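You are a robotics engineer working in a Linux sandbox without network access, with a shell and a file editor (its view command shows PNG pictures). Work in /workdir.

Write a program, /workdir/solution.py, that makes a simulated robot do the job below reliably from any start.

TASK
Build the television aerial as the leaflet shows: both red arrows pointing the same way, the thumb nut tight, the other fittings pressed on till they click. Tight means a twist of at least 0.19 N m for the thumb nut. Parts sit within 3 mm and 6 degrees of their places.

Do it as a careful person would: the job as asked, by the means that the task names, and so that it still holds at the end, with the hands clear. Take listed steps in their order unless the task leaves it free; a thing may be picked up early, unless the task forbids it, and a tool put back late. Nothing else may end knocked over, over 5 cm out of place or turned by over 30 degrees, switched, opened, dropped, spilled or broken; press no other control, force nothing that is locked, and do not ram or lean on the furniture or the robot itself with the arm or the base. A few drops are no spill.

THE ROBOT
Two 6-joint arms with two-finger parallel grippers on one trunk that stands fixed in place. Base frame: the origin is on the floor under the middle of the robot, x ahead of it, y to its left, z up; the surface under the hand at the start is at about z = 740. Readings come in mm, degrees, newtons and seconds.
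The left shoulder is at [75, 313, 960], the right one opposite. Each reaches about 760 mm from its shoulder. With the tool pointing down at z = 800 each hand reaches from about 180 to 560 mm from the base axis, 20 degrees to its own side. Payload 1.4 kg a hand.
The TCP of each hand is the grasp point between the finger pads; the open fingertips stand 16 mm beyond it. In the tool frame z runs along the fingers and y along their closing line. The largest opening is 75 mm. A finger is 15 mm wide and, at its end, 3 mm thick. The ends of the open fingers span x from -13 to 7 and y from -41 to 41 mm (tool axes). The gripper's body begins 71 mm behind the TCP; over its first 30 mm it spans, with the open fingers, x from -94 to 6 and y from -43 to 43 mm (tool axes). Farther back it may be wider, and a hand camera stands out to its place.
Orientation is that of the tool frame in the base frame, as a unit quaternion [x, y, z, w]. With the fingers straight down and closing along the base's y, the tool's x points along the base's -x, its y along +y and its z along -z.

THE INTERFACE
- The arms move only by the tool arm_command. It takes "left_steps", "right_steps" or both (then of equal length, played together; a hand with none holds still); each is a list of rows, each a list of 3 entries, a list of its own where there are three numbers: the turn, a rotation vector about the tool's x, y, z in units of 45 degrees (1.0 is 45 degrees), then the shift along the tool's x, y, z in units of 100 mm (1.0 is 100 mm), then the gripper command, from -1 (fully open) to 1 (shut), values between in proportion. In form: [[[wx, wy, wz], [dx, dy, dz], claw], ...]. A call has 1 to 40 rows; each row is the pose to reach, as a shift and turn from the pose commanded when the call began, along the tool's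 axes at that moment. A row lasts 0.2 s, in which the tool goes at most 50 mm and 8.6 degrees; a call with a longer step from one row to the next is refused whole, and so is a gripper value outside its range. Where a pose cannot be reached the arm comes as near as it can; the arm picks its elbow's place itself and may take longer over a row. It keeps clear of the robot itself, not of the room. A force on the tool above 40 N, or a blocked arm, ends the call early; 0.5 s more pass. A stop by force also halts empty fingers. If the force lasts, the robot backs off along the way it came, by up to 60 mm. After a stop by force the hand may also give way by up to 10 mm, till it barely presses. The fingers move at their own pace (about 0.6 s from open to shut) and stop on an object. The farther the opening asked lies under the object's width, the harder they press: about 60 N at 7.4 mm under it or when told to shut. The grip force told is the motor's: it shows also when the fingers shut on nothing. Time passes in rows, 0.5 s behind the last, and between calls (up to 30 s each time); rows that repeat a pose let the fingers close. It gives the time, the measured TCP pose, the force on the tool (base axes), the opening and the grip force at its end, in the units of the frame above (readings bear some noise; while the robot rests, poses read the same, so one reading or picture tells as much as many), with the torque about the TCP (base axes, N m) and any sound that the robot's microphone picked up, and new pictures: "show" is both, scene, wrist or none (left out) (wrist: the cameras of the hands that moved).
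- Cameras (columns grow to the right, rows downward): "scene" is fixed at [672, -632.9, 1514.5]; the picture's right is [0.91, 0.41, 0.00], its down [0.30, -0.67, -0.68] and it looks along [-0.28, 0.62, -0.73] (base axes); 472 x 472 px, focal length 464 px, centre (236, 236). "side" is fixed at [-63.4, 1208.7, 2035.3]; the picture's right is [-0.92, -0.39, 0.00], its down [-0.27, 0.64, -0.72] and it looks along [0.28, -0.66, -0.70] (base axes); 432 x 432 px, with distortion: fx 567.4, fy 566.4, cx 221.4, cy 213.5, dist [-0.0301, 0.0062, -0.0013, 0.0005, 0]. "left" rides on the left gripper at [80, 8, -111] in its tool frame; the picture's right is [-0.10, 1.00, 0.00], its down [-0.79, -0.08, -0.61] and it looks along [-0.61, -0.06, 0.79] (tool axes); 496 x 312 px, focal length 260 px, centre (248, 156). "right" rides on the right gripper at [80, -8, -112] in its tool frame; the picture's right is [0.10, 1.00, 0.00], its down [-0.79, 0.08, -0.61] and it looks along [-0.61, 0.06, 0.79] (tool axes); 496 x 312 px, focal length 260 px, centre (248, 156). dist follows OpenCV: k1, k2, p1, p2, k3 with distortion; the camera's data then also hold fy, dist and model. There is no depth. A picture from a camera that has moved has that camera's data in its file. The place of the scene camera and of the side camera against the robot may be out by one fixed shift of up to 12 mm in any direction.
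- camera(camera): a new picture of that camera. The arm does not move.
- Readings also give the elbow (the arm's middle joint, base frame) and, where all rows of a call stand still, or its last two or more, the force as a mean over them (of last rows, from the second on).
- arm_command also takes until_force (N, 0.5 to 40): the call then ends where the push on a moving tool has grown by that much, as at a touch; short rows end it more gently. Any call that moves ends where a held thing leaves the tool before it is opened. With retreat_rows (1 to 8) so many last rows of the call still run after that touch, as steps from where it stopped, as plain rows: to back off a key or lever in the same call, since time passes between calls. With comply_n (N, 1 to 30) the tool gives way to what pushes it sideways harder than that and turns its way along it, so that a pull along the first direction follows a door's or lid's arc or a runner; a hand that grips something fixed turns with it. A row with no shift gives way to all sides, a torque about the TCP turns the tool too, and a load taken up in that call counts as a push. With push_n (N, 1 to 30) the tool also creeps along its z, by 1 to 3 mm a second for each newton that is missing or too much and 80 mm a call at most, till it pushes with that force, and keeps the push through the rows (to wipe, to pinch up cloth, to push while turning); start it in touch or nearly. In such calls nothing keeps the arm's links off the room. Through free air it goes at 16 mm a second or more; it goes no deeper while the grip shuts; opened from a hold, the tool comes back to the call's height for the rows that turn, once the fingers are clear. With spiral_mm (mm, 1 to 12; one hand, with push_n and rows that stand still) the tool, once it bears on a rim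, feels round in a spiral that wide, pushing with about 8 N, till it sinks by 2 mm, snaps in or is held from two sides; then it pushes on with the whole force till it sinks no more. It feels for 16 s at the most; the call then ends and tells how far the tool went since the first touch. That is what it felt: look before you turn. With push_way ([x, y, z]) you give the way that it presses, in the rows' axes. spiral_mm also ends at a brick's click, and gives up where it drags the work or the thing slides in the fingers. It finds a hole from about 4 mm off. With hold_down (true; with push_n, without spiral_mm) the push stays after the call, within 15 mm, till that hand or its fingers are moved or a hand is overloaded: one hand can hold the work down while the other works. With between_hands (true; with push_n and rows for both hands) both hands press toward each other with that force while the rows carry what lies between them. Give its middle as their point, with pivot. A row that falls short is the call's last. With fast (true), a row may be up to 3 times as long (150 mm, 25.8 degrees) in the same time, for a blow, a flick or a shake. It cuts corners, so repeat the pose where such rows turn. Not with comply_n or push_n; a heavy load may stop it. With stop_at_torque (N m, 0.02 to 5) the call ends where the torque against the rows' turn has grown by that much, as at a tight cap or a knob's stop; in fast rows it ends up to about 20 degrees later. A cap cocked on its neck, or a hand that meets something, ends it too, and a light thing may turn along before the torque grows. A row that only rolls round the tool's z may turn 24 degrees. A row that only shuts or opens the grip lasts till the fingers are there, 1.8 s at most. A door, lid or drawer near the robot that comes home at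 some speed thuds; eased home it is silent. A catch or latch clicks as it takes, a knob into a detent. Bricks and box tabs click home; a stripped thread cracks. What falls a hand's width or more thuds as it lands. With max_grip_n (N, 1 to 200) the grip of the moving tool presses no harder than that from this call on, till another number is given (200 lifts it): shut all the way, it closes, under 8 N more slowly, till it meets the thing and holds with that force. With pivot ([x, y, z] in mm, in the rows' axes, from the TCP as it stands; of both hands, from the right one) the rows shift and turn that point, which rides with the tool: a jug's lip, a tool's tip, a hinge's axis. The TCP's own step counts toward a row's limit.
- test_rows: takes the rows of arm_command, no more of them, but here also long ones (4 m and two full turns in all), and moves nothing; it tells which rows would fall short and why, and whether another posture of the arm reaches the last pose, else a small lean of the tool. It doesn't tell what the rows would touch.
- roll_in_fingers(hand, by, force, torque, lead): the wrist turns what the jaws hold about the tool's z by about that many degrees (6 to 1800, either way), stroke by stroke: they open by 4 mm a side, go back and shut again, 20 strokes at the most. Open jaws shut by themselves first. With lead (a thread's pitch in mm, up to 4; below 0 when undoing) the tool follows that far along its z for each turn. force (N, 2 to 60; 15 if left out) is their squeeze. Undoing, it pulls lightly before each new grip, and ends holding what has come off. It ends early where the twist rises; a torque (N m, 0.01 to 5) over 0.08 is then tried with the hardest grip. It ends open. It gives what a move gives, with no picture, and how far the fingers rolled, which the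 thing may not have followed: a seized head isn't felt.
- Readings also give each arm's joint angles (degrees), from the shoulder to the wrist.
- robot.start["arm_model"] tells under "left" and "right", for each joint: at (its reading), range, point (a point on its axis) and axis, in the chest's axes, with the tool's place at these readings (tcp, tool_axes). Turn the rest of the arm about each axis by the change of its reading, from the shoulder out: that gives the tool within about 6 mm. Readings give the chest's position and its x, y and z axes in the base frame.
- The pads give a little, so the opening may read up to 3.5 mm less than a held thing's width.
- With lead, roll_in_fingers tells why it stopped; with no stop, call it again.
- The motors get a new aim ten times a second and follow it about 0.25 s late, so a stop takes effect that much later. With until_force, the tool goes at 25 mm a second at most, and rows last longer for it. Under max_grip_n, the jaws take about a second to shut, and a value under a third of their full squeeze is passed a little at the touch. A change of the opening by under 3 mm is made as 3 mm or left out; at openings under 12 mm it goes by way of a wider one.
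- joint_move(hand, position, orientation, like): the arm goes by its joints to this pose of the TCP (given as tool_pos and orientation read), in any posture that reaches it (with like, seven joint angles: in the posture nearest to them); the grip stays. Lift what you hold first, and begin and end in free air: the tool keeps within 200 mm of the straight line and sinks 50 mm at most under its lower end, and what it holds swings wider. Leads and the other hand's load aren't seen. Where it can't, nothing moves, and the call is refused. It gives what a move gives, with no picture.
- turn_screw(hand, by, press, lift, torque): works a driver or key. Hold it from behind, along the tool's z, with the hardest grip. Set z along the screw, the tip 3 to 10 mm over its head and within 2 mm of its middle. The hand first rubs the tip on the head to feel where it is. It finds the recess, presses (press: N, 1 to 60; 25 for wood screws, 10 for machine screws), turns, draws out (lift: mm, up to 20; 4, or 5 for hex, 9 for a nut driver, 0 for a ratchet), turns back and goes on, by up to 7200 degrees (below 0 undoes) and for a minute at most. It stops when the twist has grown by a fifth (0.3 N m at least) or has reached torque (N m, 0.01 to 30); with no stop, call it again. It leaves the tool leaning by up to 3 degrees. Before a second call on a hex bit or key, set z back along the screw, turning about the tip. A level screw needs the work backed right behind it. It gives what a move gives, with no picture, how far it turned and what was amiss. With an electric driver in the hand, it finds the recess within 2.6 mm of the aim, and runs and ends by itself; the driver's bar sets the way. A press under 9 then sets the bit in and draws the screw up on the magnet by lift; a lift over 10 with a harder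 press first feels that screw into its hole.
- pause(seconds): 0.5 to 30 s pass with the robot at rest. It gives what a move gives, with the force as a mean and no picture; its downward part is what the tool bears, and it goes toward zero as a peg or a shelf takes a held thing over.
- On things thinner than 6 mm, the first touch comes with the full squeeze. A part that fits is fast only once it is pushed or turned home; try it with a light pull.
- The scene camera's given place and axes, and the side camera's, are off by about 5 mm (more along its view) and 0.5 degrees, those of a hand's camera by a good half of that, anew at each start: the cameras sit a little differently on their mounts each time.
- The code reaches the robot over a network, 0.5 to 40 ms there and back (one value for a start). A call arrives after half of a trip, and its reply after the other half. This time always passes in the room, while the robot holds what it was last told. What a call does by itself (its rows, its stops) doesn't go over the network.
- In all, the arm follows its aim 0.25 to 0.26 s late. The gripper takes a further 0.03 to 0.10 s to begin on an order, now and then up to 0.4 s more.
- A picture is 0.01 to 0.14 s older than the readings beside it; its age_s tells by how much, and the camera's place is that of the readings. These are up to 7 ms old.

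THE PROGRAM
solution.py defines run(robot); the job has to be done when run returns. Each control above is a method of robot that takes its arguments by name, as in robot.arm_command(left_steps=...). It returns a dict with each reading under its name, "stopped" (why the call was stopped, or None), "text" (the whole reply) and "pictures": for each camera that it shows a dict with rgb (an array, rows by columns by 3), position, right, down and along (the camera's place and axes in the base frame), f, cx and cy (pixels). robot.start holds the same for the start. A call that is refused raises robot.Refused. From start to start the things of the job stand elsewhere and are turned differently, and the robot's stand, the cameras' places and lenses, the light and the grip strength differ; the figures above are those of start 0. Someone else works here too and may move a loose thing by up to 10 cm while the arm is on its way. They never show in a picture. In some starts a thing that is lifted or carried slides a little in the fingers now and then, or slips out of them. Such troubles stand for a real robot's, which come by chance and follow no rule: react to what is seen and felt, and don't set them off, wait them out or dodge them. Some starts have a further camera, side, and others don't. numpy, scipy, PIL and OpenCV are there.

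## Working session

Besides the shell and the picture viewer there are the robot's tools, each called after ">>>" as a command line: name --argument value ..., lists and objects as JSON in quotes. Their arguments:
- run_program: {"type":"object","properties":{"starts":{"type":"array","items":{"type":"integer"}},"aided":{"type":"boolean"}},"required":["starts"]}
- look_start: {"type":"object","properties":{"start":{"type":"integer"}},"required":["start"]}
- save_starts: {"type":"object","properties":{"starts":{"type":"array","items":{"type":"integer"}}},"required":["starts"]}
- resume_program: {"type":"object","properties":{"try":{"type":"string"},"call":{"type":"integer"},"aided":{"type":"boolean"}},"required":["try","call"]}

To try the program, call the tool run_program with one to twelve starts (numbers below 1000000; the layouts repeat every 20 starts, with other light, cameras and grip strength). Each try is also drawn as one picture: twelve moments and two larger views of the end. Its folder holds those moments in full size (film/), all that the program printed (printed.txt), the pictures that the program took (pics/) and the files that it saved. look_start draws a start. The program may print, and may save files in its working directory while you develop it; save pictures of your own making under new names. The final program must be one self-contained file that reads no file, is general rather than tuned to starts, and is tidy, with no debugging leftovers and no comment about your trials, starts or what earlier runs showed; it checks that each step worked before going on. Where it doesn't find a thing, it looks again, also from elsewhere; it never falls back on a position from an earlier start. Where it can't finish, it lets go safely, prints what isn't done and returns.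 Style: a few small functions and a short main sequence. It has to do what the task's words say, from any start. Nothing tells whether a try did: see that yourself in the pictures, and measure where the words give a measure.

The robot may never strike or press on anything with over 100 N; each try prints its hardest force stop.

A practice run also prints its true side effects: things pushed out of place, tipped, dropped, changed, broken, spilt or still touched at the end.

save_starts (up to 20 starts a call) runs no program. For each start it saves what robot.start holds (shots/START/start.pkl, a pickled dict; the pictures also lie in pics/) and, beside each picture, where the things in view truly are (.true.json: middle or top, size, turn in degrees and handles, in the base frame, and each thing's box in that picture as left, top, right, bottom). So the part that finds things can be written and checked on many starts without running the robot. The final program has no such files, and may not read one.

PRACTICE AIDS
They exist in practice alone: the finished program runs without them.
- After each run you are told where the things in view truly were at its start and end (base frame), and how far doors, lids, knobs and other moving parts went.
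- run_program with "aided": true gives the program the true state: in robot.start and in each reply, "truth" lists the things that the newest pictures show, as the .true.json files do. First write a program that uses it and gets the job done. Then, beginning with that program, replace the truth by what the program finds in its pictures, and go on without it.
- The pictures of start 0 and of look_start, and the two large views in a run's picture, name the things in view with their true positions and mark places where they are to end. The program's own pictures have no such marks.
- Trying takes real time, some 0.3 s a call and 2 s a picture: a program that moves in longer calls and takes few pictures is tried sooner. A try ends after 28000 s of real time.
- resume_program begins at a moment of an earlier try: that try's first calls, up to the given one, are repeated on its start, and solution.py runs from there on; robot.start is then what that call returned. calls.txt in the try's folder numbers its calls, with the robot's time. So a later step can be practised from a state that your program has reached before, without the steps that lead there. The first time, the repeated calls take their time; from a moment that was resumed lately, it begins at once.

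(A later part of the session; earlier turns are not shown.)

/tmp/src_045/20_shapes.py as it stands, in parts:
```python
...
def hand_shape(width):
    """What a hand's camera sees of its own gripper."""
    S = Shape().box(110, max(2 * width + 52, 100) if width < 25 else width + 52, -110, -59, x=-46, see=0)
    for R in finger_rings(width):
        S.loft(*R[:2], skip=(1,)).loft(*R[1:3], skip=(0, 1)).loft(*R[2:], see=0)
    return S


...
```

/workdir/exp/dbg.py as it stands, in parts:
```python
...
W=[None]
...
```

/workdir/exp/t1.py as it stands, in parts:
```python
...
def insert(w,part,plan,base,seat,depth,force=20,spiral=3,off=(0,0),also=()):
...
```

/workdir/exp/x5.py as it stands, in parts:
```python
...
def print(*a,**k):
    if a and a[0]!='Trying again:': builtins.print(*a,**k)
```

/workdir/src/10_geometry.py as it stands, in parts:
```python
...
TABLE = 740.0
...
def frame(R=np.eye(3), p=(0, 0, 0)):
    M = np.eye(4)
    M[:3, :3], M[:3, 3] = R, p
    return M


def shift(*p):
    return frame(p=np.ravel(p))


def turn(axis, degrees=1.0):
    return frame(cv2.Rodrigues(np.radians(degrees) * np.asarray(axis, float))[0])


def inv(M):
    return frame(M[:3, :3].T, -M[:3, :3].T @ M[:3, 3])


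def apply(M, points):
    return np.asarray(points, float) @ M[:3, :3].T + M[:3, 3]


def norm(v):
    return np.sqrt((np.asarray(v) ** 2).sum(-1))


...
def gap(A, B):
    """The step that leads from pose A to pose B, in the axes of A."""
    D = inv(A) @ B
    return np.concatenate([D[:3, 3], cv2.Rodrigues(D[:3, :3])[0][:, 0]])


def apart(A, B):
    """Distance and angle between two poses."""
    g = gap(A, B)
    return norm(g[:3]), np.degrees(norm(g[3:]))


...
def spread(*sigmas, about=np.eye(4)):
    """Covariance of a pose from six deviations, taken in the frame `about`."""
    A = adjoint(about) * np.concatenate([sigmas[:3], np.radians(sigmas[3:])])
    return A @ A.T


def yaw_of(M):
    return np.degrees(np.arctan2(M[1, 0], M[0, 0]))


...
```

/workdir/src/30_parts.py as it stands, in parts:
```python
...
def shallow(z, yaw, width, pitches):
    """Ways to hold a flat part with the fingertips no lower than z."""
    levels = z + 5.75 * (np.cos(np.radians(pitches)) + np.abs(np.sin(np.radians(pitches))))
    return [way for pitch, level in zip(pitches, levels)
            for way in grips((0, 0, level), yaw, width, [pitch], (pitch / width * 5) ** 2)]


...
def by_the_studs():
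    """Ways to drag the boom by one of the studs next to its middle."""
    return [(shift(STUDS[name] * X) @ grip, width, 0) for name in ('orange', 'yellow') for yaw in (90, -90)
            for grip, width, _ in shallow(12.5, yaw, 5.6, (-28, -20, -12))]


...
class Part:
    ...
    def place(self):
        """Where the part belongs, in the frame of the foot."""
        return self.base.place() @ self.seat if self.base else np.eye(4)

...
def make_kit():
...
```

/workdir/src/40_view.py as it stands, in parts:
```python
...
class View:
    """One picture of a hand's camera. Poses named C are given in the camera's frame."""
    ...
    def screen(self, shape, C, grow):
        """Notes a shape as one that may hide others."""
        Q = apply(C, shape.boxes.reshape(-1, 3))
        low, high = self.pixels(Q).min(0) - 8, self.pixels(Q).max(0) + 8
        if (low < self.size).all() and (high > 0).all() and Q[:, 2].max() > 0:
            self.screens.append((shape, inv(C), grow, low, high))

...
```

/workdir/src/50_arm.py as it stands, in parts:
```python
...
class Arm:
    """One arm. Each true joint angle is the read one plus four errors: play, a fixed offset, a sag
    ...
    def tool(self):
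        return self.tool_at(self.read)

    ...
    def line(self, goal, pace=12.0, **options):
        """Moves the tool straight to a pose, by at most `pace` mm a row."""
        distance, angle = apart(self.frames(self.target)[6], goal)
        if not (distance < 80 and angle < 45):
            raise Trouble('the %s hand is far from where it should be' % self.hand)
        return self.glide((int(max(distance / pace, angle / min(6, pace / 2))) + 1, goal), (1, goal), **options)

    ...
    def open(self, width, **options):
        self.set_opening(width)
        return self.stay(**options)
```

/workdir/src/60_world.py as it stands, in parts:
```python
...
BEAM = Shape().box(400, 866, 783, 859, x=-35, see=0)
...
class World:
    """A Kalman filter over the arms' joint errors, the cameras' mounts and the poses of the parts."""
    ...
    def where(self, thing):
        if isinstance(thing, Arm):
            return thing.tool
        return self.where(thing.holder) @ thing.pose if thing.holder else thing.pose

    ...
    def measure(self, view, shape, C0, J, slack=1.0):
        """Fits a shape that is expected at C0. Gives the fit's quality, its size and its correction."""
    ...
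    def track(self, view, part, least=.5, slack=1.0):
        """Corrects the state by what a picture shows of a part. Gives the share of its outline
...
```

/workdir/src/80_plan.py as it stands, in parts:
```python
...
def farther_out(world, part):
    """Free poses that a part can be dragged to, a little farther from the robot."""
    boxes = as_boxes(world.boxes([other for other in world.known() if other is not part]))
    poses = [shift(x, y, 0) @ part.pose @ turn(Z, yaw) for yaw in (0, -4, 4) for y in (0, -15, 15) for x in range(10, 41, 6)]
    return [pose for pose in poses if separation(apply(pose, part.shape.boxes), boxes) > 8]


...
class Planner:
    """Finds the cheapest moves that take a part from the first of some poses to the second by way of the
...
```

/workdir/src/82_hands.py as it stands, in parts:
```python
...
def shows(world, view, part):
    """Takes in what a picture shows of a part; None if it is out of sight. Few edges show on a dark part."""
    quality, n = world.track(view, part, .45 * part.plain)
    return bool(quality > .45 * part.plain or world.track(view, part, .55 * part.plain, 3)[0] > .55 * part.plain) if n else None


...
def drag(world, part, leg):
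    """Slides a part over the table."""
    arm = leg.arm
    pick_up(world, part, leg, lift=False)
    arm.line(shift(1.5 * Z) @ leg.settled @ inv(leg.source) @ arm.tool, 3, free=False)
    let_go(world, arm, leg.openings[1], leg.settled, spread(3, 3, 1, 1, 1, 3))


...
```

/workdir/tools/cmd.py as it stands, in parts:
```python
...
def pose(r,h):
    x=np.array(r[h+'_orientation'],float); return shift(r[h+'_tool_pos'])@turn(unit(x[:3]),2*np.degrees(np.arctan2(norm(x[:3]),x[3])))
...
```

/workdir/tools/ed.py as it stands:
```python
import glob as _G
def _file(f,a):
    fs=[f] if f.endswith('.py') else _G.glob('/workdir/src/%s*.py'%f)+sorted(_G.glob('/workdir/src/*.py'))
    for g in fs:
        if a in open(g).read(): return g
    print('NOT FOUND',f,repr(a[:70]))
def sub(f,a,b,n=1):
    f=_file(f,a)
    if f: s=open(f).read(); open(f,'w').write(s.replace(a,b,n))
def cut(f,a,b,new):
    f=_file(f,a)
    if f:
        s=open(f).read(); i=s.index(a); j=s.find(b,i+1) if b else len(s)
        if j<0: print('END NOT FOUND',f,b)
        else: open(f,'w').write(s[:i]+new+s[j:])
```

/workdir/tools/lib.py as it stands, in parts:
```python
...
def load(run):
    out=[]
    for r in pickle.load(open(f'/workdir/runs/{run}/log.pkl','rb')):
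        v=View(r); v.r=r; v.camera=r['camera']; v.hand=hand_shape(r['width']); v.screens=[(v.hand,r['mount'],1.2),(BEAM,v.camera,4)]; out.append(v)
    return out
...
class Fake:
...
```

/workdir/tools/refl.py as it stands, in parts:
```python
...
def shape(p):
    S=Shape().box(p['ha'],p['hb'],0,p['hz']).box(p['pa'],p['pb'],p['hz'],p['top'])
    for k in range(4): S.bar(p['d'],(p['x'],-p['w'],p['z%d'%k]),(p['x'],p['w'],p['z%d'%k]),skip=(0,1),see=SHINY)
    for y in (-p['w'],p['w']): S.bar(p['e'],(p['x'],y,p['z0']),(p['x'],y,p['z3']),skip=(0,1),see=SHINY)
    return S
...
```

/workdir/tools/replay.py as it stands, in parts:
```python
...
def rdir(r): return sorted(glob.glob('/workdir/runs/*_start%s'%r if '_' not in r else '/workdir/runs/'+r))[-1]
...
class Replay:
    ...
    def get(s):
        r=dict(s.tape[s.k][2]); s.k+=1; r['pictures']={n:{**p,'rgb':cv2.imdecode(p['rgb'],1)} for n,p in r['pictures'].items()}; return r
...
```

```bash
cd /workdir; cut -c1-220 runs/063_start119/log.txt; cat tools/show.py
```

```text
 261.0 examine True boom(201 -39 749 y-85 t0) T(203 -40 749 y-85 t0 z740) #1 q0.71 lead1.55 odds0.0 n2
 261.0 plan boom left final 22 [38, 38] [-65.  48.  91.  47.  13.  20.] [-38.  17. 111.  39.   0. -92.] cpu2.0
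 268.3   see #2 foot0.76 boom0.70
 269.9   see #3 foot0.71 boom0.61
 272.2    ! left None [] True [0.9 0.6 0.3] 39.5
 275.8 TROUBLE the fingers have missed the boom boom(200 -40 749 y-85 t0) T(203 -40 749 y-85 t0 z740)
 281.5 examine True boom(200 -40 749 y-85 t0) T(203 -40 749 y-85 t0 z740) #4 q0.65 lead9.00 odds0.0 n1
 281.5 plan boom right ('stage', array([222., -52., 740.]), np.float64(1.0)) 5.6 [21.6, 21.6] [ 45.  34. 117.  38.  -8.  38.] [ 41.  36. 113.  41.  -6.  31.] cpu1.6
 293.3   see #5 foot0.78 boom0.80
 294.7   see #6 foot0.78 boom0.75
 298.4   hold 4.9 [0.8 1.6 2.9] [ 0.    0.26 -3.49  0.38 -0.    0.  ]
 305.8 examine True boom(223 -56 749 y-80 t0) T(225 -55 749 y-80 t0 z740) #7 q0.85 lead1.58 odds0.0 n1
 305.8 plan boom left final 22 [38, 38] [-69.  59.  71.  60.  -2.  11.] [-33.  30.  93.  58.  11. -87.] cpu0.1
 318.4   see #8 foot0.79 boom0.56
 319.8   see #9 foot0.72 boom0.55
 323.4   hold 21.4 [ 0.2 -2.7  2.3] [ 0.1   0.   -1.25  0.    0.06 -0.  ]
 325.9   load #10 foot0.70 boom0.51 [-0.64  0.16  0.79  0.1   0.68  0.16] 21.4
 334.1   load #11 foot0.55 mast0.57 boom0.60 [-0.83  0.19  1.11  0.17  0.66  0.2 ] 21.4 (array([ 1.9, -0.2, -0.1]),)
 336.5 TROUBLE the foot isn't where it was boom(352 29 894 y54 t1) T(352 29 894 y54 t1 z883)
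 348.1 examine True foot(348 26 759 y54 t1) T(351 25 759 y54 t0 z740) #14 q0.64 lead9.00 odds0.0 n2
 348.1 plan boom left final 22 [None, 38] [-43.   8.  93.  70.   3.  17.] [-33.  30.  93.  58.  10. -87.] cpu0.1
 353.5   load #15 foot0.55 mast0.57 boom0.56 [-0.87  0.19  1.26  0.14  0.48  0.18] 21.4 (array([ 2.4,  0.3, -0.1]),)
 355.9 TROUBLE the foot isn't where it was boom(353 29 893 y54 t1) T(353 29 893 y54 t0 z883)
 367.6 examine True foot(348 26 759 y54 t1) T(351 25 759 y54 t0 z740) #18 q0.66 lead9.00 odds0.0 n2
 367.6 plan boom left final 22 [None, 38] [-43.   8.  93.  70.   3.  17.] [-33.  30.  93.  58.  11. -87.] cpu0.5
 373.2   load #19 foot0.56 mast0.52 boom0.60 [-0.88  0.23  1.3   0.34  0.29  0.13] 21.4 (array([ 2.2, -0.5, -0.3]),)
 375.6 TROUBLE the foot isn't where it was boom(353 29 894 y54 t1) T(353 29 894 y54 t0 z884)
 387.1 examine True foot(348 25 759 y54 t1) T(351 25 759 y54 t0 z740) #22 q0.65 lead9.00 odds0.0 n2
 387.1 plan boom left final 22 [None, 38] [-43.   8.  93.  70.   3.  17.] [-33.  30.  93.  58.  11. -87.] cpu0.7
 393.1   load #23 foot0.63 mast0.55 boom0.58 [-0.84  0.24  1.27  0.39 -0.06  0.12] 21.4 (array([ 2.5, -0.3, -0. ]),)
 395.5 TROUBLE the foot isn't where it was boom(353 28 893 y54 t1) T(353 28 893 y54 t0 z883)
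 408.4 examine True foot(348 26 759 y54 t1) T(351 25 759 y54 t0 z740) #26 q0.67 lead9.00 odds0.0 n2
 408.4 plan boom left final 22 [None, 38] [-44.  16.  98.  56.   3.  15.] [-33.  30.  93.  57.  11. -87.] cpu0.8
 415.6   load #27 foot0.59 mast0.56 boom0.57 [-0.83  0.26  1.29  0.43 -0.04  0.11] 21.4 (array([ 2.3,  0.2, -0.1]),)
 418.1 TROUBLE the foot isn't where it was boom(353 29 895 y54 t1) T(353 29 895 y54 t0 z884)
 430.1 examine True foot(348 25 759 y54 t1) T(351 25 759 y54 t0 z740) #30 q0.65 lead9.00 odds0.0 n2
 430.1 plan boom left final 22 [None, 38] [-42.   8.  93.  70.   3.  18.] [-33.  30.  93.  57.  11. -87.] cpu1.0
 436.4   load #31 foot0.60 mast0.55 boom0.57 [-0.84  0.25  1.3   0.47 -0.09  0.08] 21.4 (array([ 2.6, -0.6, -0.1]),)
 438.8 TROUBLE the foot isn't where it was boom(353 29 895 y54 t1) T(353 29 894 y54 t0 z885)
 450.8 examine True foot(348 26 759 y54 t1) T(351 25 759 y54 t0 z740) #34 q0.67 lead9.00 odds0.0 n2
 450.8 plan boom left final 22 [None, 38] [-43.   8.  93.  70.   3.  17.] [-33.  30.  93.  57.  11. -87.] cpu1.0
 457.1   load #35 foot0.67 mast0.55 boom0.61 [-1.09  0.18  1.68  0.3   1.11  0.16] 21.4 (array([ 3. , -1. , -0.3]),)
 459.5 TROUBLE the foot isn't where it was boom(352 29 895 y54 t1) T(353 30 894 y54 t1 z880)
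 471.1 examine True foot(348 25 759 y54 t1) T(351 25 759 y54 t0 z740) #38 q0.66 lead9.00 odds0.0 n2
 471.1 plan boom left final 22 [None, 38] [-42.   8.  93.  70.   3.  17.] [-34.  30.  93.  58.  10. -87.] cpu0.8
 476.9   load #39 foot0.60 mast0.61 boom0.57 [-1.09  0.18  1.69  0.3   0.73  0.12] 21.4 (array([ 1.7, -0.6,  0.5]),)
 479.4 TROUBLE the foot isn't where it was boom(352 28 896 y54 t1) T(352 28 895 y54 t1 z883)
 491.0 examine True foot(349 26 759 y54 t1) T(351 25 759 y54 t0 z740) #42 q0.65 lead9.00 odds0.0 n2
 491.0 plan boom left final 22 [None, 38] [-42.   8.  93.  70.   3.  17.] [-33.  30.  93.  58.  10. -87.] cpu0.9
 497.1   load #43 foot0.64 mast0.57 boom0.58 [-1.06  0.18  1.64  0.32  0.32  0.07] 21.4 (array([ 1.8, -0.6, -0.2]),)
 499.4   load #44 foot0.45 boom0.60 [-0.97  0.17  1.55  0.33 -0.17  0.09] 21.4 (array([ 1.6, -1.3,  0.4]),)
 501.0   above [ 0.4  -0.02 -0.18 -0.09  0.    0.14] [-0.06  0.11 -0.21  0.21 -0.01  0.07]
 502.4   load #45 foot0.46 boom0.62 [-0.89  0.16  1.48  0.34 -0.39  0.09] 21.4 (array([ 2.1, -0.5,  0.5]),)
 507.0   above [ 0.01 -0.49  0.11 -0.01  0.22 -0.32] [-0.09 -0.24  0.31 -0.16 -0.22 -0.42]
 515.0   pressed False [ 0.2  -0.56  0.96 -0.09 -0.09  0.62]
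 515.0   entered [ 0.2  -0.56  0.96 -0.09 -0.09  0.62] [ 1.   0.4 -1.1]
 517.8   confirm True #46 foot0.45 mast0.56 boom0.67 [ 0.15 -0.06  0.76  0.36 -0.45  0.39]
 517.8 SITS boom(352 28 868 y54 t1) T(353 28 868 y54 t0 z858) [ 0.15 -0.06  0.76  0.36 -0.45  0.39]
 517.8 SAVED boom call 101
"""show.py start:part:idx,idx ... : crops with the outlines as they stood when each next picture was taken"""
exec(open('/workdir/tools/lib.py').read())
import sys
sys.path.insert(0,'/workdir/tools'); from replay import rdir
K=make_kit(); ims=[]; sc=float(sys.argv[1]); n=int(sys.argv[2])
for arg in sys.argv[3:]:
    s,names,idx=arg.split(':'); L=pickle.load(open(rdir(s)+'/log.pkl','rb')); names=names.split(',')
    for i in map(int,idx.split(',')):
        r=dict(L[i]); r['rgb']=cv2.imdecode(r['rgb'],1); v=View(r); P=r.get('after') or r['poses']; cam=r.get('cam2',r['camera']); v.screen(hand_shape(r['width']),inv(r['mount']),1)
        items=[(K[m].shape,inv(cam)@P[m],((0,255,255),(255,255,0),(255,0,255))[k%3]) for k,m in enumerate(names) if m in P]
        for S,C,_ in items: v.screen(S,C,.3)
        c=v.pixels(apply(items[0][1],K[names[0]].middle)) if items and names[0] in P else v.size/2
        im=draw(v,items,sc,1.5,(c,(n,n)) if n else None); cv2.putText(im,'%s #%d'%(s,i),(3,12),0,.45,(255,255,255)); ims.append(im)
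sheet(ims,min(len(ims),max(1,1250//ims[0].shape[1])))
```

```bash
cd /workdir; cat tools/replay.py; python tools/show.py 1.25 0 063_start119:foot,mast,boom:11,12,44,45
```

```text
"""replay.py RUNDIR [time-of-state] : runs solution.py against the recorded replies"""
import sys,pickle,cv2,glob,numpy as np
def rdir(r): return sorted(glob.glob('/workdir/runs/*_start%s'%r if '_' not in r else '/workdir/runs/'+r))[-1]
class End(BaseException): pass
class Replay:
    class Refused(Exception): pass
    def __init__(s,run,t=None):
        s.tape=pickle.load(open(rdir(run)+'/tape.pkl','rb')); s.k=0
        if t: s.k=[k for k,e in enumerate(s.tape) if abs(e[2].get('t',-1)-t)<.051][-1]
        s.start=s.get()
    def get(s):
        r=dict(s.tape[s.k][2]); s.k+=1; r['pictures']={n:{**p,'rgb':cv2.imdecode(p['rgb'],1)} for n,p in r['pictures'].items()}; return r
    def __getattr__(s,name):
        def f(**k):
            if s.k>=len(s.tape) or s.tape[s.k][0]!=name or {x for x in k if 'steps' in x}!={x for x in s.tape[s.k][1] if 'steps' in x}: raise End(name)
            return s.get()
        return f
if __name__=='__main__':
    G={'LOUD':True}; exec(compile(open('/workdir/solution.py').read(),'/workdir/solution.py','exec'),G)
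    try: G['run'](Replay(sys.argv[1],float(sys.argv[2]) if sys.argv[2:] else None))
    except End as e: print('END of tape',e)
```

View /workdir/v/a.png

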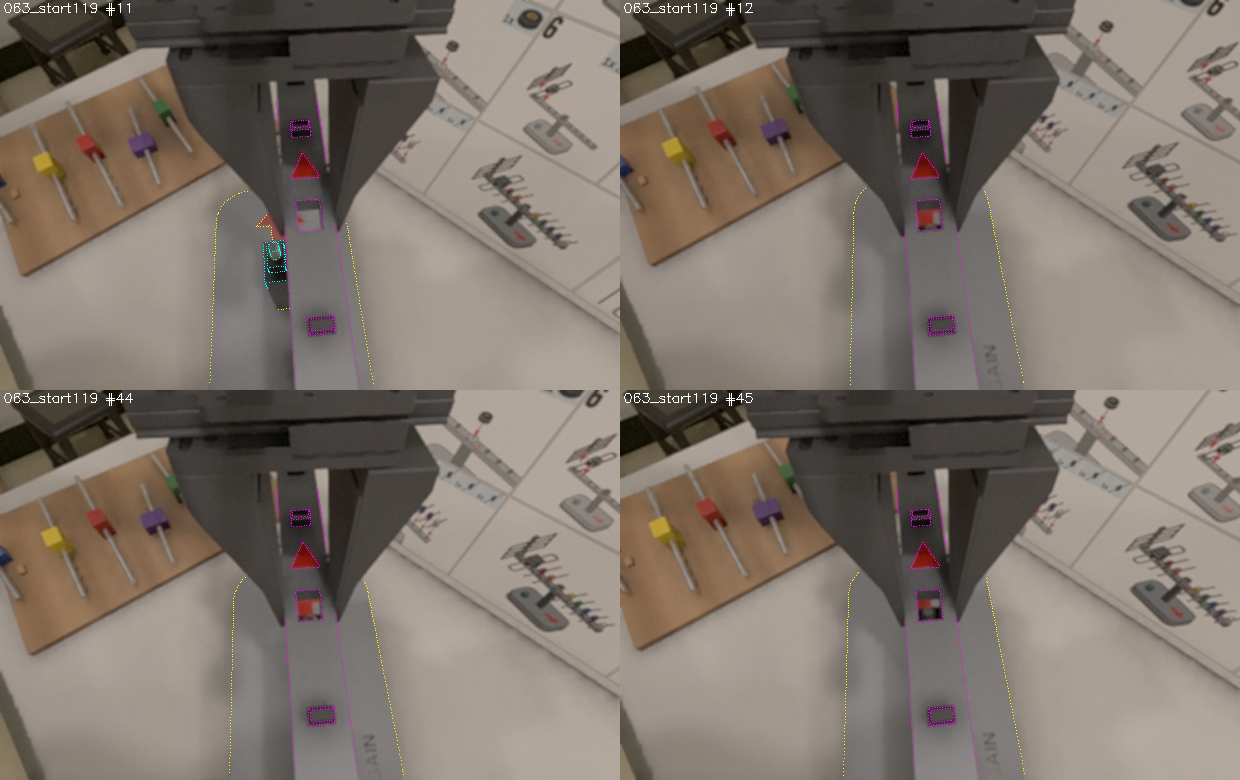

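```bash
cd /workdir; cat > tools/footq.py <<'EOF'
exec(open('/workdir/tools/lib.py').read())
import sys
sys.path.insert(0,'/workdir/tools'); from replay import rdir
K=make_kit(); rng=np.random.default_rng(0); w=World(Fake(0,3)); w.P=spread(1.5,1.5,1.5,.5,.5,.6); J=np.eye(6)
pos,neg=[],[]
for s in sys.argv[1:]:
    L=pickle.load(open(rdir('060_start'+s)+'/log.pkl','rb'))
    for r in L[14::3]:
        P=r.get('after')
        if not P or 'foot' not in P: continue
        r=dict(r); r['rgb']=cv2.imdecode(r['rgb'],1); v=View(r); cam=r['cam2']
        on=[n for n in P if n=='foot' or K[n].base and apart(P[n],P['foot']@K[n].place())[0]<6]
        if norm(cam[:2,3]-P['foot'][:2,3])>220: continue
        for k in range(3):
            a=rng.uniform(0,6.28); d=rng.uniform(15,100)
            M=shift(P['foot'][:3,3]+d*np.array([np.cos(a),np.sin(a),0]))@turn(Z,rng.normal(0,8))@shift(-P['foot'][:3,3]) if k else np.eye(4)
            v.screens=[]; v.screen(hand_shape(r['width']),inv(r['mount']),1.2); v.screen(BEAM,inv(cam),4)
            for n in P: v.screen(K[n].shape,inv(cam)@(M if n in on else np.eye(4))@P[n],.5 if K[n].seat is not None else -1.5)
            q,n,_=w.measure(v,K['foot'].shape,inv(cam)@M@P['foot'],J)
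            if n: (neg if k else pos).append(q)
print('pos',len(pos),np.percentile(pos,[0,1,2,5,10,50]).round(2)); print('neg',len(neg),np.percentile(neg,[50,80,90,95,98,100]).round(2))
EOF
time ./par tools/footq.py 110 111 112 113 114 115 116 117 118 119
cat > /tmp/x.py <<'EOF'
_S=Planner.solve
def _s(self):
    r=_S(self); print('   solve',self.poses.shape[0],r[1],r[0] and r[0].width); return r
Planner.solve=_s
EOF
cp /tmp/x.py exp/x9.py; ./mk dbg r1 r2 x9; timeout 100 python tools/replay.py 063_start119 | head -20
```

```text
pos 111 [0.61 0.65 0.66 0.71 0.74 0.88]
neg 206 [0.13 0.2  0.24 0.34 0.4  0.54]
pos 134 [0.42 0.61 0.63 0.69 0.71 0.87]
neg 245 [0.13 0.2  0.24 0.26 0.29 0.66]
restored /workdir/runs/060_start119/state_253.1.pkl 0.12
 261.0 examine True boom(201 -39 749 y-85 t0) T(203 -40 749 y-85 t0 z740) #1 q0.71 lead1.55 odds0.0 n2
   solve 2 282.92816570817047 22
   solve 21 282.92816570817047 22
   solve 194 282.92816570817047 22
 261.0 plan boom left final 22 [38, 38] [-65.  48.  91.  47.  13.  20.] [-38.  17. 111.  39.   0. -92.] cpu2.1
 268.3   see #2 foot0.76 boom0.70
 269.9   see #3 foot0.71 boom0.61
 272.2    ! left None [] True [0.9 0.6 0.3] 39.5
Trying again: the left hand is far from where it should be
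 275.8 TROUBLE the left hand is far from where it should be boom(200 -40 749 y-85 t0) T(203 -40 749 y-85 t0 z740)
 281.5 examine True boom(200 -40 749 y-85 t0) T(203 -40 749 y-85 t0 z740) #4 q0.65 lead9.00 odds0.0 n1
   solve 2 368.60208103359173 22
   solve 22 193.17701213218726 5.6
 281.5 plan boom right ('stage', array([222., -52., 740.]), np.float64(1.0)) 5.6 [21.6, 21.6] [ 45.  34. 117.  38.  -8.  38.] [ 41.  36. 113.  41.  -6.  31.] cpu1.8
 293.3   see #5 foot0.78 boom0.80
 294.7   see #6 foot0.78 boom0.75
 298.4   hold 4.9 [0.8 1.6 2.9] [ 0.    0.26 -3.49  0.38 -0.    0.  ]
 305.8 examine True boom(223 -56 749 y-80 t0) T(225 -55 749 y-80 t0 z740) #7 q0.85 lead1.58 odds0.0 n1
   solve 2 104.30174924389686 22
real	0m20.489s
user	0m35.800s
sys	0m0.433s
Traceback (most recent call last):
  File "/workdir/solution.py", line 2665, in run
    for n,f in steps[names.index(tag)+1 if tag else 0:names.index(LAST)+1]: f(); save(w,n)
                                                                            ~^^
  File "/workdir/solution.py", line 2663, in <lambda>
    steps=[('survey',lambda:survey(w))]+[(n,lambda n=n:persist(w,K[n],move)) for n in ORDER]; steps.insert(2,('foot',lambda:persist(w,K['foot'],bring_foot)))
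                                                       ~~~~~~~^^^^^^^^^^^^^
  File "/workdir/solution.py", line 2451, in persist
    if action(world, part):
       ~~~~~~^^^^^^^^^^^^^
  File "/workdir/solution.py", line 2389, in move
    pick_up(world, part, leg, not seated)
    ~~~~~~~^^^^^^^^^^^^^^^^^^^^^^^^^^^^^^
  File "/workdir/solution.py", line 1890, in pick_up
    grasp(world, arm, part, leg.grip, leg.width, leg.openings[0])
    ~~~~~^^^^^^^^^^^^^^^^^^^^^^^^^^^^^^^^^^^^^^^^^^^^^^^^^^^^^^^^
  File "/workdir/solution.py", line 1840, in grasp
    view = see(world, arm, *part.lineage()[::-1])
  File "/workdir/solution.py", line 2581, in g
    if after: after(r,*a,**k)
              ~~~~~^^^^^^^^^^
  File "/workdir/solution.py", line 2620, in <lambda>
    wrap('see',lambda r,w,a,*p,**k:p and not a.load and say('  see',qs()))
                                                        ~~~^^^^^^^^^^^^^^
  File "/workdir/solution.py", line 2548, in say
    if globals().get('LOUD'): print(OUT[-1],flush=True)
                              ~~~~~^^^^^^^^^^^^^^^^^^^^
BrokenPipeError: [Errno 32] Broken pipe

During handling of the above exception, another exception occurred:

Traceback (most recent call last):
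  File "/workdir/tools/replay.py", line 20, in <module>
    try: G['run'](Replay(sys.argv[1],float(sys.argv[2]) if sys.argv[2:] else None))
         ~~~~~~~~^^^^^^^^^^^^^^^^^^^^^^^^^^^^^^^^^^^^^^^^^^^^^^^^^^^^^^^^^^^^^^^^^^
  File "/workdir/solution.py", line 2668, in run
    except Exception as e: globals()['T0']+=100; say(''.join(l for l in traceback.format_exc().splitlines(True) if '^^' not in l)); print(repr(e))
                                                 ~~~^^^^^^^^^^^^^^^^^^^^^^^^^^^^^^^^^^^^^^^^^^^^^^^^^^^^^^^^^^^^^^^^^^^^^^^^^^^^^^
  File "/workdir/solution.py", line 2548, in say
    if globals().get('LOUD'): print(OUT[-1],flush=True)
                              ~~~~~^^^^^^^^^^^^^^^^^^^^
BrokenPipeError: [Errno 32] Broken pipe
Exception ignored on flushing sys.stdout:
BrokenPipeError: [Errno 32] Broken pipe
```

```bash
cd /workdir; cat > /tmp/e.py <<'EOF'
exec(open('/workdir/tools/ed.py').read())
sub('30','shallow(12.5, yaw, 5.6','shallow(11.5, yaw, 5.6')
sub('80','''    poses = [shift(x, y, 0) @ part.pose @ turn(Z, yaw) for yaw in (0, -4, 4) for y in (0, -15, 15) for x in range(10, 41, 6)]
''','''    poses = [shift(*part.pose[:2, 3] + (x, y), TABLE) @ turn(Z, yaw_of(part.pose) + yaw)
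             for yaw in (0, -4, 4) for y in (0, -15, 15) for x in range(10, 41, 6)]
''')
sub('82','''    arm.line(shift(1.5 * Z) @ leg.settled @ inv(leg.source) @ arm.tool, 3, free=False)
''','''    goal = leg.settled @ inv(part.pose)
    arm.line(shift(*goal[:2, 3], arm.tool[2, 3] + 2) @ frame(goal[:3, :3]), 3, free=False)
''')
sub('82','''    """Takes in what a picture shows of a part; None if it is out of sight. Few edges show on a dark part."""
    quality, n = world.track(view, part, .45 * part.plain)
    return bool(quality > .45 * part.plain or world.track(view, part, .55 * part.plain, 3)[0] > .55 * part.plain) if n else None
''','''    """Takes in what a picture shows of a part; None if it can't tell. Few edges show on a dark part,
    and those of the foot are faint against the table."""
    quality, n = world.track(view, part, .45 * part.plain)
    if quality > .45 * part.plain or n and world.track(view, part, .55 * part.plain, 3)[0] > .55 * part.plain:
        return True
    return None if not n or part.name == 'foot' and quality > .33 else False
''')
EOF
python /tmp/e.py; ./mk dbg r1 r2 x9; timeout 100 python tools/replay.py 063_start119 2>&1 | head -8; ./mk dbg r1 r2; grep -n "shows(" src/*.py
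```

```text
restored /workdir/runs/060_start119/state_253.1.pkl 0.12
 261.0 examine True boom(201 -39 749 y-85 t0) T(203 -40 749 y-85 t0 z740) #1 q0.71 lead1.55 odds0.0 n2
   solve 2 282.92816570817047 22
   solve 21 162.7955210888433 5.6
 261.0 plan boom left ('stage', array([223., -51., 740.]), np.float64(1.0)) 5.6 [21.6, 21.6] [-60.  51.  85.  50.  11. -65.] [-58.  54.  77.  53.  11. -67.] cpu1.3
 268.3   see #2 foot0.76 boom0.70
 269.9   see #3 foot0.71 boom0.61
 272.2    ! left None [] True [0.9 0.6 0.3] 39.5
src/82_hands.py:5:def shows(world, view, part):
src/82_hands.py:17:    seen = [shows(world, view, part) for part in parts]
src/82_hands.py:270:        if [shows(world, view, link) for link in part.lineage()[::-1]][-1]:
```

>>> resume_program --try "060_start119" --call 93 --aided true

```text
start 119: the program ran to its end; ended at 344 s after 40 calls; force stops 0; side effects: none; picture: runs/064_start119/film.png
truly, at the start (base frame, mm): aerial foot middle [377.0, 52.0, 759.0], turned 4.0 degrees; aerial boom middle [203.0, -40.0, 749.0], turned -85.0 degrees; thick washer middle [229.0, -344.0, 750.0], turned -172.0 degrees; aerial mast middle [280.0, -298.0, 815.0], turned -90.0 degrees; gain knob middle [186.0, -267.0, 753.0], turned 148.0 degrees; thumb nut middle [274.0, -373.0, 755.0], turned 77.0 degrees; reflector grid middle [455.0, -378.0, 797.0], turned 0.0 degrees; loop dipole middle [375.0, -378.0, 760.0], turned 0.0 degrees; dipole lid middle [323.0, -377.0, 754.0], turned -178.0 degrees; director rod middle [294.0, 281.0, 760.0], turned -5.0 degrees; director rod middle [419.0, 269.0, 760.0], turned -5.0 degrees; director rod middle [252.0, 285.0, 760.0], turned -5.0 degrees; director rod middle [377.0, 273.0, 760.0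], turned -5.0 degrees; director rod middle [195.0, 316.0, 755.0], turned 179.0 degrees; director rod middle [337.0, 253.0, 755.0], turned 167.0 degrees; director rod middle [461.0, 265.0, 760.0], turned -5.0 degrees
truly, at the end (base frame, mm): aerial foot middle [351.0, 25.0, 759.0], turned 54.0 degrees; aerial boom middle [353.0, 28.0, 868.0], turned 54.0 degrees; thick washer middle [229.0, -344.0, 750.0], turned -172.0 degrees; aerial mast middle [351.0, 25.0, 815.0], turned 54.0 degrees; gain knob middle [326.0, -33.0, 776.0], turned 92.0 degrees; thumb nut middle [274.0, -373.0, 755.0], turned 77.0 degrees; reflector grid middle [455.0, -378.0, 797.0], turned 0.0 degrees; loop dipole middle [375.0, -378.0, 760.0], turned 0.0 degrees; dipole lid middle [323.0, -377.0, 754.0], turned -178.0 degrees; director rod middle [294.0, 281.0, 760.0], turned -5.0 degrees; director rod middle [419.0, 269.0, 760.0], turned -5.0 degrees; director rod middle [252.0, 285.0, 760.0], turned -5.0 degrees; director rod middle [377.0, 273.0, 760.0], turned -5.0 degrees; director rod middle [195.0, 316.0, 755.0], turned 179.0 degrees; director rod middle [337.0, 253.0, 755.0], turned 167.0 degrees; director rod middle [461.0, 265.0, 760.0], turned -5.0 degrees
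restored /workdir/runs/060_start119/state_253.1.pkl 0.12
rss 139 MB cpu 18 s wall 55 s
```

>>> resume_program --try "060_start118" --call 87 --aided true

```text
start 118: the program ran to its end; ended at 330 s after 39 calls; force stops 0; side effects: none; picture: runs/065_start118/film.png
truly, at the start (base frame, mm): aerial foot middle [380.0, -18.0, 759.0], turned -36.0 degrees; aerial boom middle [213.0, 18.0, 749.0], turned -94.0 degrees; thick washer middle [235.0, -388.0, 750.0], turned 91.0 degrees; aerial mast middle [285.0, -250.0, 815.0], turned -92.0 degrees; gain knob middle [423.0, -256.0, 756.0], turned -92.0 degrees; thumb nut middle [222.0, -337.0, 755.0], turned 88.0 degrees; reflector grid middle [457.0, -336.0, 797.0], turned -2.0 degrees; loop dipole middle [377.0, -333.0, 760.0], turned -2.0 degrees; dipole lid middle [316.0, -368.0, 754.0], turned 140.0 degrees; director rod middle [276.0, 349.0, 760.0], turned -3.0 degrees; director rod middle [402.0, 342.0, 760.0], turned -3.0 degrees; director rod middle [234.0, 352.0, 760.0], turned -3.0 degrees; director rod middle [360.0, 344.0, 760.0], turned -3.0 degrees; director rod middle [192.0, 354.0, 760.0], turned -3.0 degrees; director rod middle [318.0, 347.0, 760.0], turned -3.0 degrees; director rod middle [444.0, 339.0, 760.0], turned -3.0 degrees
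truly, at the end (base frame, mm): aerial foot middle [353.0, -9.0, 759.0], turned 65.0 degrees; aerial boom middle [354.0, -6.0, 868.0], turned 65.0 degrees; thick washer middle [235.0, -388.0, 750.0], turned 91.0 degrees; aerial mast middle [353.0, -9.0, 815.0], turned 65.0 degrees; gain knob middle [341.0, -71.0, 776.0], turned -12.0 degrees; thumb nut middle [222.0, -337.0, 755.0], turned 88.0 degrees; reflector grid middle [457.0, -336.0, 797.0], turned -2.0 degrees; loop dipole middle [377.0, -333.0, 760.0], turned -2.0 degrees; dipole lid middle [316.0, -368.0, 754.0], turned 140.0 degrees; director rod middle [276.0, 349.0, 760.0], turned -3.0 degrees; director rod middle [402.0, 342.0, 760.0], turned -3.0 degrees; director rod middle [234.0, 352.0, 760.0], turned -3.0 degrees; director rod middle [360.0, 344.0, 760.0], turned -3.0 degrees; director rod middle [192.0, 354.0, 760.0], turned -3.0 degrees; director rod middle [318.0, 347.0, 760.0], turned -3.0 degrees; director rod middle [444.0, 339.0, 760.0], turned -3.0 degrees
restored /workdir/runs/060_start118/state_245.1.pkl 0.13
rss 132 MB cpu 12 s wall 154 s
```

>>> resume_program --try "060_start110" --call 79 --aided true

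```text
start 110: the program ran to its end; ended at 275 s after 31 calls; force stops 0; side effects: none; picture: runs/066_start110/film.png
truly, at the start (base frame, mm): aerial foot middle [360.0, -71.0, 759.0], turned 80.0 degrees; aerial boom middle [216.0, 19.0, 749.0], turned -82.0 degrees; thick washer middle [307.0, -312.0, 750.0], turned 25.0 degrees; aerial mast middle [280.0, -248.0, 815.0], turned -90.0 degrees; gain knob middle [219.0, -321.0, 756.0], turned -83.0 degrees; thumb nut middle [221.0, -268.0, 755.0], turned 36.0 degrees; reflector grid middle [455.0, -328.0, 797.0], turned 0.0 degrees; loop dipole middle [375.0, -328.0, 760.0], turned 0.0 degrees; dipole lid middle [316.0, -369.0, 754.0], turned -67.0 degrees; director rod middle [285.0, 332.0, 760.0], turned -2.0 degrees; director rod middle [411.0, 327.0, 760.0], turned -2.0 degrees; director rod middle [243.0, 333.0, 760.0], turned -2.0 degrees; director rod middle [369.0, 328.0, 760.0], turned -2.0 degrees; director rod middle [201.0, 335.0, 760.0], turned -2.0 degrees; director rod middle [327.0, 330.0, 760.0], turned -2.0 degrees; director rod middle [491.0, 377.0, 748.0], turned -20.0 degrees
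truly, at the end (base frame, mm): aerial foot middle [356.0, -6.0, 759.0], turned 54.0 degrees; aerial boom middle [358.0, -3.0, 868.0], turned 55.0 degrees; thick washer middle [307.0, -312.0, 750.0], turned 25.0 degrees; aerial mast middle [356.0, -6.0, 815.0], turned -125.0 degrees; gain knob middle [332.0, -65.0, 776.0], turned -91.0 degrees; thumb nut middle [221.0, -268.0, 755.0], turned 36.0 degrees; reflector grid middle [455.0, -328.0, 797.0], turned 0.0 degrees; loop dipole middle [375.0, -328.0, 760.0], turned 0.0 degrees; dipole lid middle [316.0, -369.0, 754.0], turned -67.0 degrees; director rod middle [285.0, 332.0, 760.0], turned -2.0 degrees; director rod middle [411.0, 327.0, 760.0], turned -2.0 degrees; director rod middle [243.0, 333.0, 760.0], turned -2.0 degrees; director rod middle [369.0, 328.0, 760.0], turned -2.0 degrees; director rod middle [201.0, 335.0, 760.0], turned -2.0 degrees; director rod middle [327.0, 330.0, 760.0], turned -2.0 degrees; director rod middle [491.0, 377.0, 748.0], turned -20.0 degrees
restored /workdir/runs/060_start110/state_216.1.pkl 0.1
rss 130 MB cpu 9 s wall 120 s
```

```bash
cd /workdir; for r in 064_start119 065_start118 066_start110; do echo $r; cut -c1-170 runs/$r/log.txt | grep -E "exam|plan|hold|TROUB|SITS|rim|!"; done; cat exp/x5.py; cat tools/oor.py
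```

```text
064_start119
 261.4 examine True boom(201 -39 749 y-85 t0) T(203 -40 749 y-85 t0 z740) #1 q0.71 lead1.52 odds0.0 n2
 261.4 plan boom left ('stage', array([222., -51., 740.]), np.float64(1.0)) 5.6 [21.6, 21.6] [-60.  51.  85.  50.  11. -65.] [-58.  55.  77.  53.  11. -67.] cpu1.5
 276.0   hold 4.9 [-0.4  1.1  2.4] [-0.   -0.55 -6.29  0.16  0.   -0.  ]
 291.9 examine True boom(220 -55 749 y-81 t0) T(223 -56 749 y-81 t0 z740) #5 q0.68 lead1.74 odds0.0 n2
 291.9 plan boom left final 22 [38, 38] [-69.  48.  89.  43.   0.  12.] [-38.  29.  92.  59.   1. -91.] cpu0.1
 302.7   hold 21.4 [0.  0.  2.2] [-0.3   0.   -0.73  0.   -0.03 -0.  ]
 334.0 SITS boom(351 28 867 y54 t1) T(353 28 868 y54 t0 z858) [ 0.05 -0.35  0.79  0.15 -0.45 -0.12]
065_start118
 247.8 examine True boom(214 16 749 y-94 t0) T(213 18 749 y-94 t0 z740) #0 q0.87 lead1.52 odds0.0 n1
 247.8 plan boom right ('stage', array([231.,  19., 740.]), np.float64(1.0)) 5.6 [21.6, 21.6] [ 54.  55.  77.  54. -10.  58.] [ 54.  58.  71.  58. -10.  53.] cpu0.7
 261.9   hold 4.8 [-0.1 -1.1  1.1] [ 0.   -0.52 -3.09  0.11 -0.   -0.  ]
 269.0 examine True boom(229 18 749 y-90 t0) T(227 21 749 y-90 t0 z740) #3 q0.88 lead1.55 odds0.0 n1
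 269.0 plan boom left final 22 [38, 38] [-63.  37. 110.  33.   0.  27.] [ -41.   34.   84.   62.    0. -106.] cpu0.1
 287.8   hold 21.4 [ 0.3 -0.6  1. ] [-0.41  0.   -0.11  0.    0.07  0.  ]
 319.4 SITS boom(357 -8 867 y65 t1) T(354 -6 868 y65 t0 z858) [ 0.    0.12  0.62 -0.11  0.19 -0.19]
066_start110
 218.8 examine True boom(213 20 749 y-83 t0) T(216 19 749 y-82 t0 z740) #0 q0.86 lead1.52 odds0.0 n1
 218.8 plan boom left final 22 [38, 38] [-61.  39. 107.  39.  13.  22.] [-43.  21. 105.  41.  -1. -97.] cpu1.6
 231.1   hold 22.6 [0.1 1.3 2.8] [ -2.22  -3.1   -1.75 -14.     0.11  -0.01]
 233.7 plan boom left final 22 [None, 38] [-62.  36. 104.  46.  12.  21.] [-42.  29.  92.  56.   0. -96.] cpu0.1
 264.4 SITS boom(356 -4 869 y54 t2) T(358 -3 868 y55 t0 z858) [ 0.23  0.12  1.87  0.88  0.17 -0.6 ]
# drops every part once
DROPPED=set()
def drop(w,p):
    a=p.holder; seed=int(abs(w.parts['fittings board'].pose[0,3])*1000)%997
    if p.name in DROPPED or (p.name=='mast' and seed%2) or p.name in SKIP: return
    COUNT.append(1)
    if p.name!='nut' or len(COUNT)>5: DROPPED.add(p.name)
    q=a.solve(shift(0,0,95-p.depth)@a.tool)
    if a.leeway(q)<0: q=lifted(a,a.q,a.tool[2,3]+95-p.depth)
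    if w.room(a,q,w.hand(a),w.obstacles(a,now=True))<5: return
    a.sweep([a.q,q]); say('DROP',p.name,tru(p.name))
    a.load=None; a.open(a.width+5); a.load=p
    try: a.open(0)
    finally:
        import re as _r; m=_r.search(r' t(\d+)',str(tru(p.name)))
        if m and int(m[1])>140: DROPPED.add(p.name)
COUNT=[]
SKIP=()
_arrive,_setdown=arrive,set_down
def arrive(w,p,s): drop(w,p); return _arrive(w,p,s)
def run(robot):
    try:
        w,tag=restore(robot); K=w.parts
        steps=[('survey',lambda:survey(w))]+[(n,lambda n=n:persist(w,K[n],move)) for n in ORDER]; steps.insert(2,('foot',lambda:persist(w,K['foot'],bring_foot)))
        names=[s[0] for s in steps]
        for n,f in steps[names.index(tag)+1 if tag else 0:names.index(tag)+2]:
            try: n=='lid' and 'nolid' in DROPPED or f()
            except Trouble as e:
                say('FAILED',n,e,tru(n)); print('FAILED',n,e)
                if n in('survey','mast','foot','boom'): raise
                stand_clear(w)
                if n=='dipole': DROPPED.add('nolid')
            save(w,n)
        stand_clear(w)
    except Exception as e: globals()['T0']+=100; say(''.join(l for l in traceback.format_exc().splitlines(True) if '^^' not in l)); print(repr(e))
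    finally: dump()
import builtins
def print(*a,**k):
    if a and a[0]!='Trying again:': builtins.print(*a,**k)
import pickle,sys,glob,numpy as np
for d in sorted(sum((glob.glob('/workdir/runs/%s/tape.pkl'%p) for p in sys.argv[1:]),[])):
    try: T=pickle.load(open(d,'rb'))
    except Exception: continue
    for name,k,r in T:
        if 'out of reach' in r.get('text',''):
            h='left' if 'left_steps' in k else 'right'
            print(d.split('/')[-2],r['t'],h,r[h+'_tool_pos'],r[h+'_joint angles'],r[h+'_elbow'],[l[:260] for l in r['text'].split('\n') if 'out of reach' in l])
```

```bash
cd /workdir; cat > exp/x9.py <<'EOF'
_ln=Arm.line
def _l(self,goal,*a,**k):
    r=_ln(self,goal,*a,**k); w=W[0]; B=w.where(w.parts['boom'])
    print('     line goal',apply(inv(B)@goal,[0,0,15.8]).round(1),'tool',apply(inv(B)@self.tool,[0,0,15.8]).round(1),(gap(goal,self.tool)*D)[3:],self.force,'boomz %.1f'%B[2,3]); return r
Arm.line=_l
_op=Arm.open
def _o(self,*a,**k):
    r=_op(self,*a,**k); w=W[0]; B=w.where(w.parts['boom'])
    print('     open tool',apply(inv(B)@self.tool,[0,0,15.8]).round(1),self.force,self.width); return r
Arm.open=_o
EOF
./mk dbg r1 r2 x9; for r in 064_start119 065_start118; do timeout 100 python tools/replay.py $r 2>&1 | head -16 | cut -c1-150; done;  ./mk dbg r1 r2
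```

```text
restored /workdir/runs/060_start119/state_253.1.pkl 0.12
 261.4 examine True boom(201 -39 749 y-85 t0) T(203 -40 749 y-85 t0 z740) #1 q0.71 lead1.52 odds0.0 n2
 261.4 plan boom left ('stage', array([222., -51., 740.]), np.float64(1.0)) 5.6 [21.6, 21.6] [-60.  51.  85.  50.  11. -65.] [-58.  55.  77.  53.  11.
 270.9   see #2 foot0.77 boom0.66
     line goal [46.   3.1 28.1] tool [44.9  1.9 28.3] [ 0.16 -0.07  0.28] [ 0.8 -0.7  1. ] boomz 740.1
 272.4   see #3 foot0.73 boom0.52
     line goal [46.   1.9 22.2] tool [44.7  1.8 22. ] [-0.24  0.15  0.03] [-0.2  0.2 -0.3] boomz 740.1
     line goal [46.  -0.2 12.4] tool [46.5  0.6 18.4] [-0.13  0.14  0.04] [0.1 1.6 1.8] boomz 740.1
     open tool [48.2  0.4 18.7] [-0.4  1.1  2.4] 4.9
 276.0   hold 4.9 [-0.4  1.1  2.4] [-0.   -0.55 -6.29  0.16  0.   -0.  ]
     line goal [45.8  1.4 19.3] tool [46.   0.4 18.7] [ 0.04  0.25 -0.07] [-1.4  1.9 -0.7] boomz 741.0
     open tool [46.6 -0.3 20. ] [0.3 0.6 0.4] 21.8
     line goal [46.6  9.4 63.9] tool [46.9  8.2 61.8] [-0.13  0.28 -0.01] [-0.2  0.  -1. ] boomz 740.0
 291.9 examine True boom(220 -55 749 y-81 t0) T(223 -56 749 y-81 t0 z740) #5 q0.68 lead1.74 odds0.0 n2
 291.9 plan boom left final 22 [38, 38] [-69.  48.  89.  43.   0.  12.] [-38.  29.  92.  59.   1. -91.] cpu0.2
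 297.5   see #6 foot0.67 boom0.62
restored /workdir/runs/060_start118/state_245.1.pkl 0.13
 247.8 examine True boom(214 16 749 y-94 t0) T(213 18 749 y-94 t0 z740) #0 q0.87 lead1.52 odds0.0 n1
 247.8 plan boom right ('stage', array([231.,  19., 740.]), np.float64(1.0)) 5.6 [21.6, 21.6] [ 54.  55.  77.  54. -10.  58.] [ 54.  58.  71.  58. -10
 256.8   see #1 foot0.71 boom0.84
     line goal [-46.    3.1  28.1] tool [-46.4   4.5  29.4] [-0.07  0.01  0.05] [ 0.2 -1.1 -0.4] boomz 740.3
 258.2   see #2 foot0.70 boom0.85
     line goal [-46.    1.9  22.2] tool [-46.    2.7  23.5] [ 0.02 -0.25  0.1 ] [0.  0.3 0.4] boomz 740.3
     line goal [-46.   -0.2  12.4] tool [-47.1   0.3  15.4] [-0.19  0.11 -0.07] [ 0.8 -0.3  1.8] boomz 740.3
     open tool [-47.1   0.3  15.5] [-0.1 -1.1  1.1] 4.8
 261.9   hold 4.8 [-0.1 -1.1  1.1] [ 0.   -0.52 -3.09  0.11 -0.   -0.  ]
     line goal [-44.3   0.5  17.6] tool [-46.    0.3  15.5] [0.05 0.34 0.02] [-0.3  0.   0.2] boomz 740.2
     open tool [-47.6   0.7  15.5] [ 0.1  0.4 -0.6] 21.8
     line goal [-47.5  10.4  59.5] tool [-47.5   9.5  55.9] [0.55 0.41 0.07] [ 0.8  1.5 -0.1] boomz 740.0
 269.0 examine True boom(229 18 749 y-90 t0) T(227 21 749 y-90 t0 z740) #3 q0.88 lead1.55 odds0.0 n1
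 269.0 plan boom left final 22 [38, 38] [-63.  37. 110.  33.   0.  27.] [ -41.   34.   84.   62.    0. -106.] cpu0.2
 282.5   see #4 foot0.73 boom0.73
```

```bash
cd /workdir; sed -i 's/shallow(11.5, yaw, 5.6/shallow(11, yaw, 5.6/' src/30_parts.py; ./mk dbg r1; tail -2 solution.py; df -h /workdir | tail -1
```

```text
    finally: dump()
LAST='white'
/dev/vda        252G   13G   69G  16% /
```

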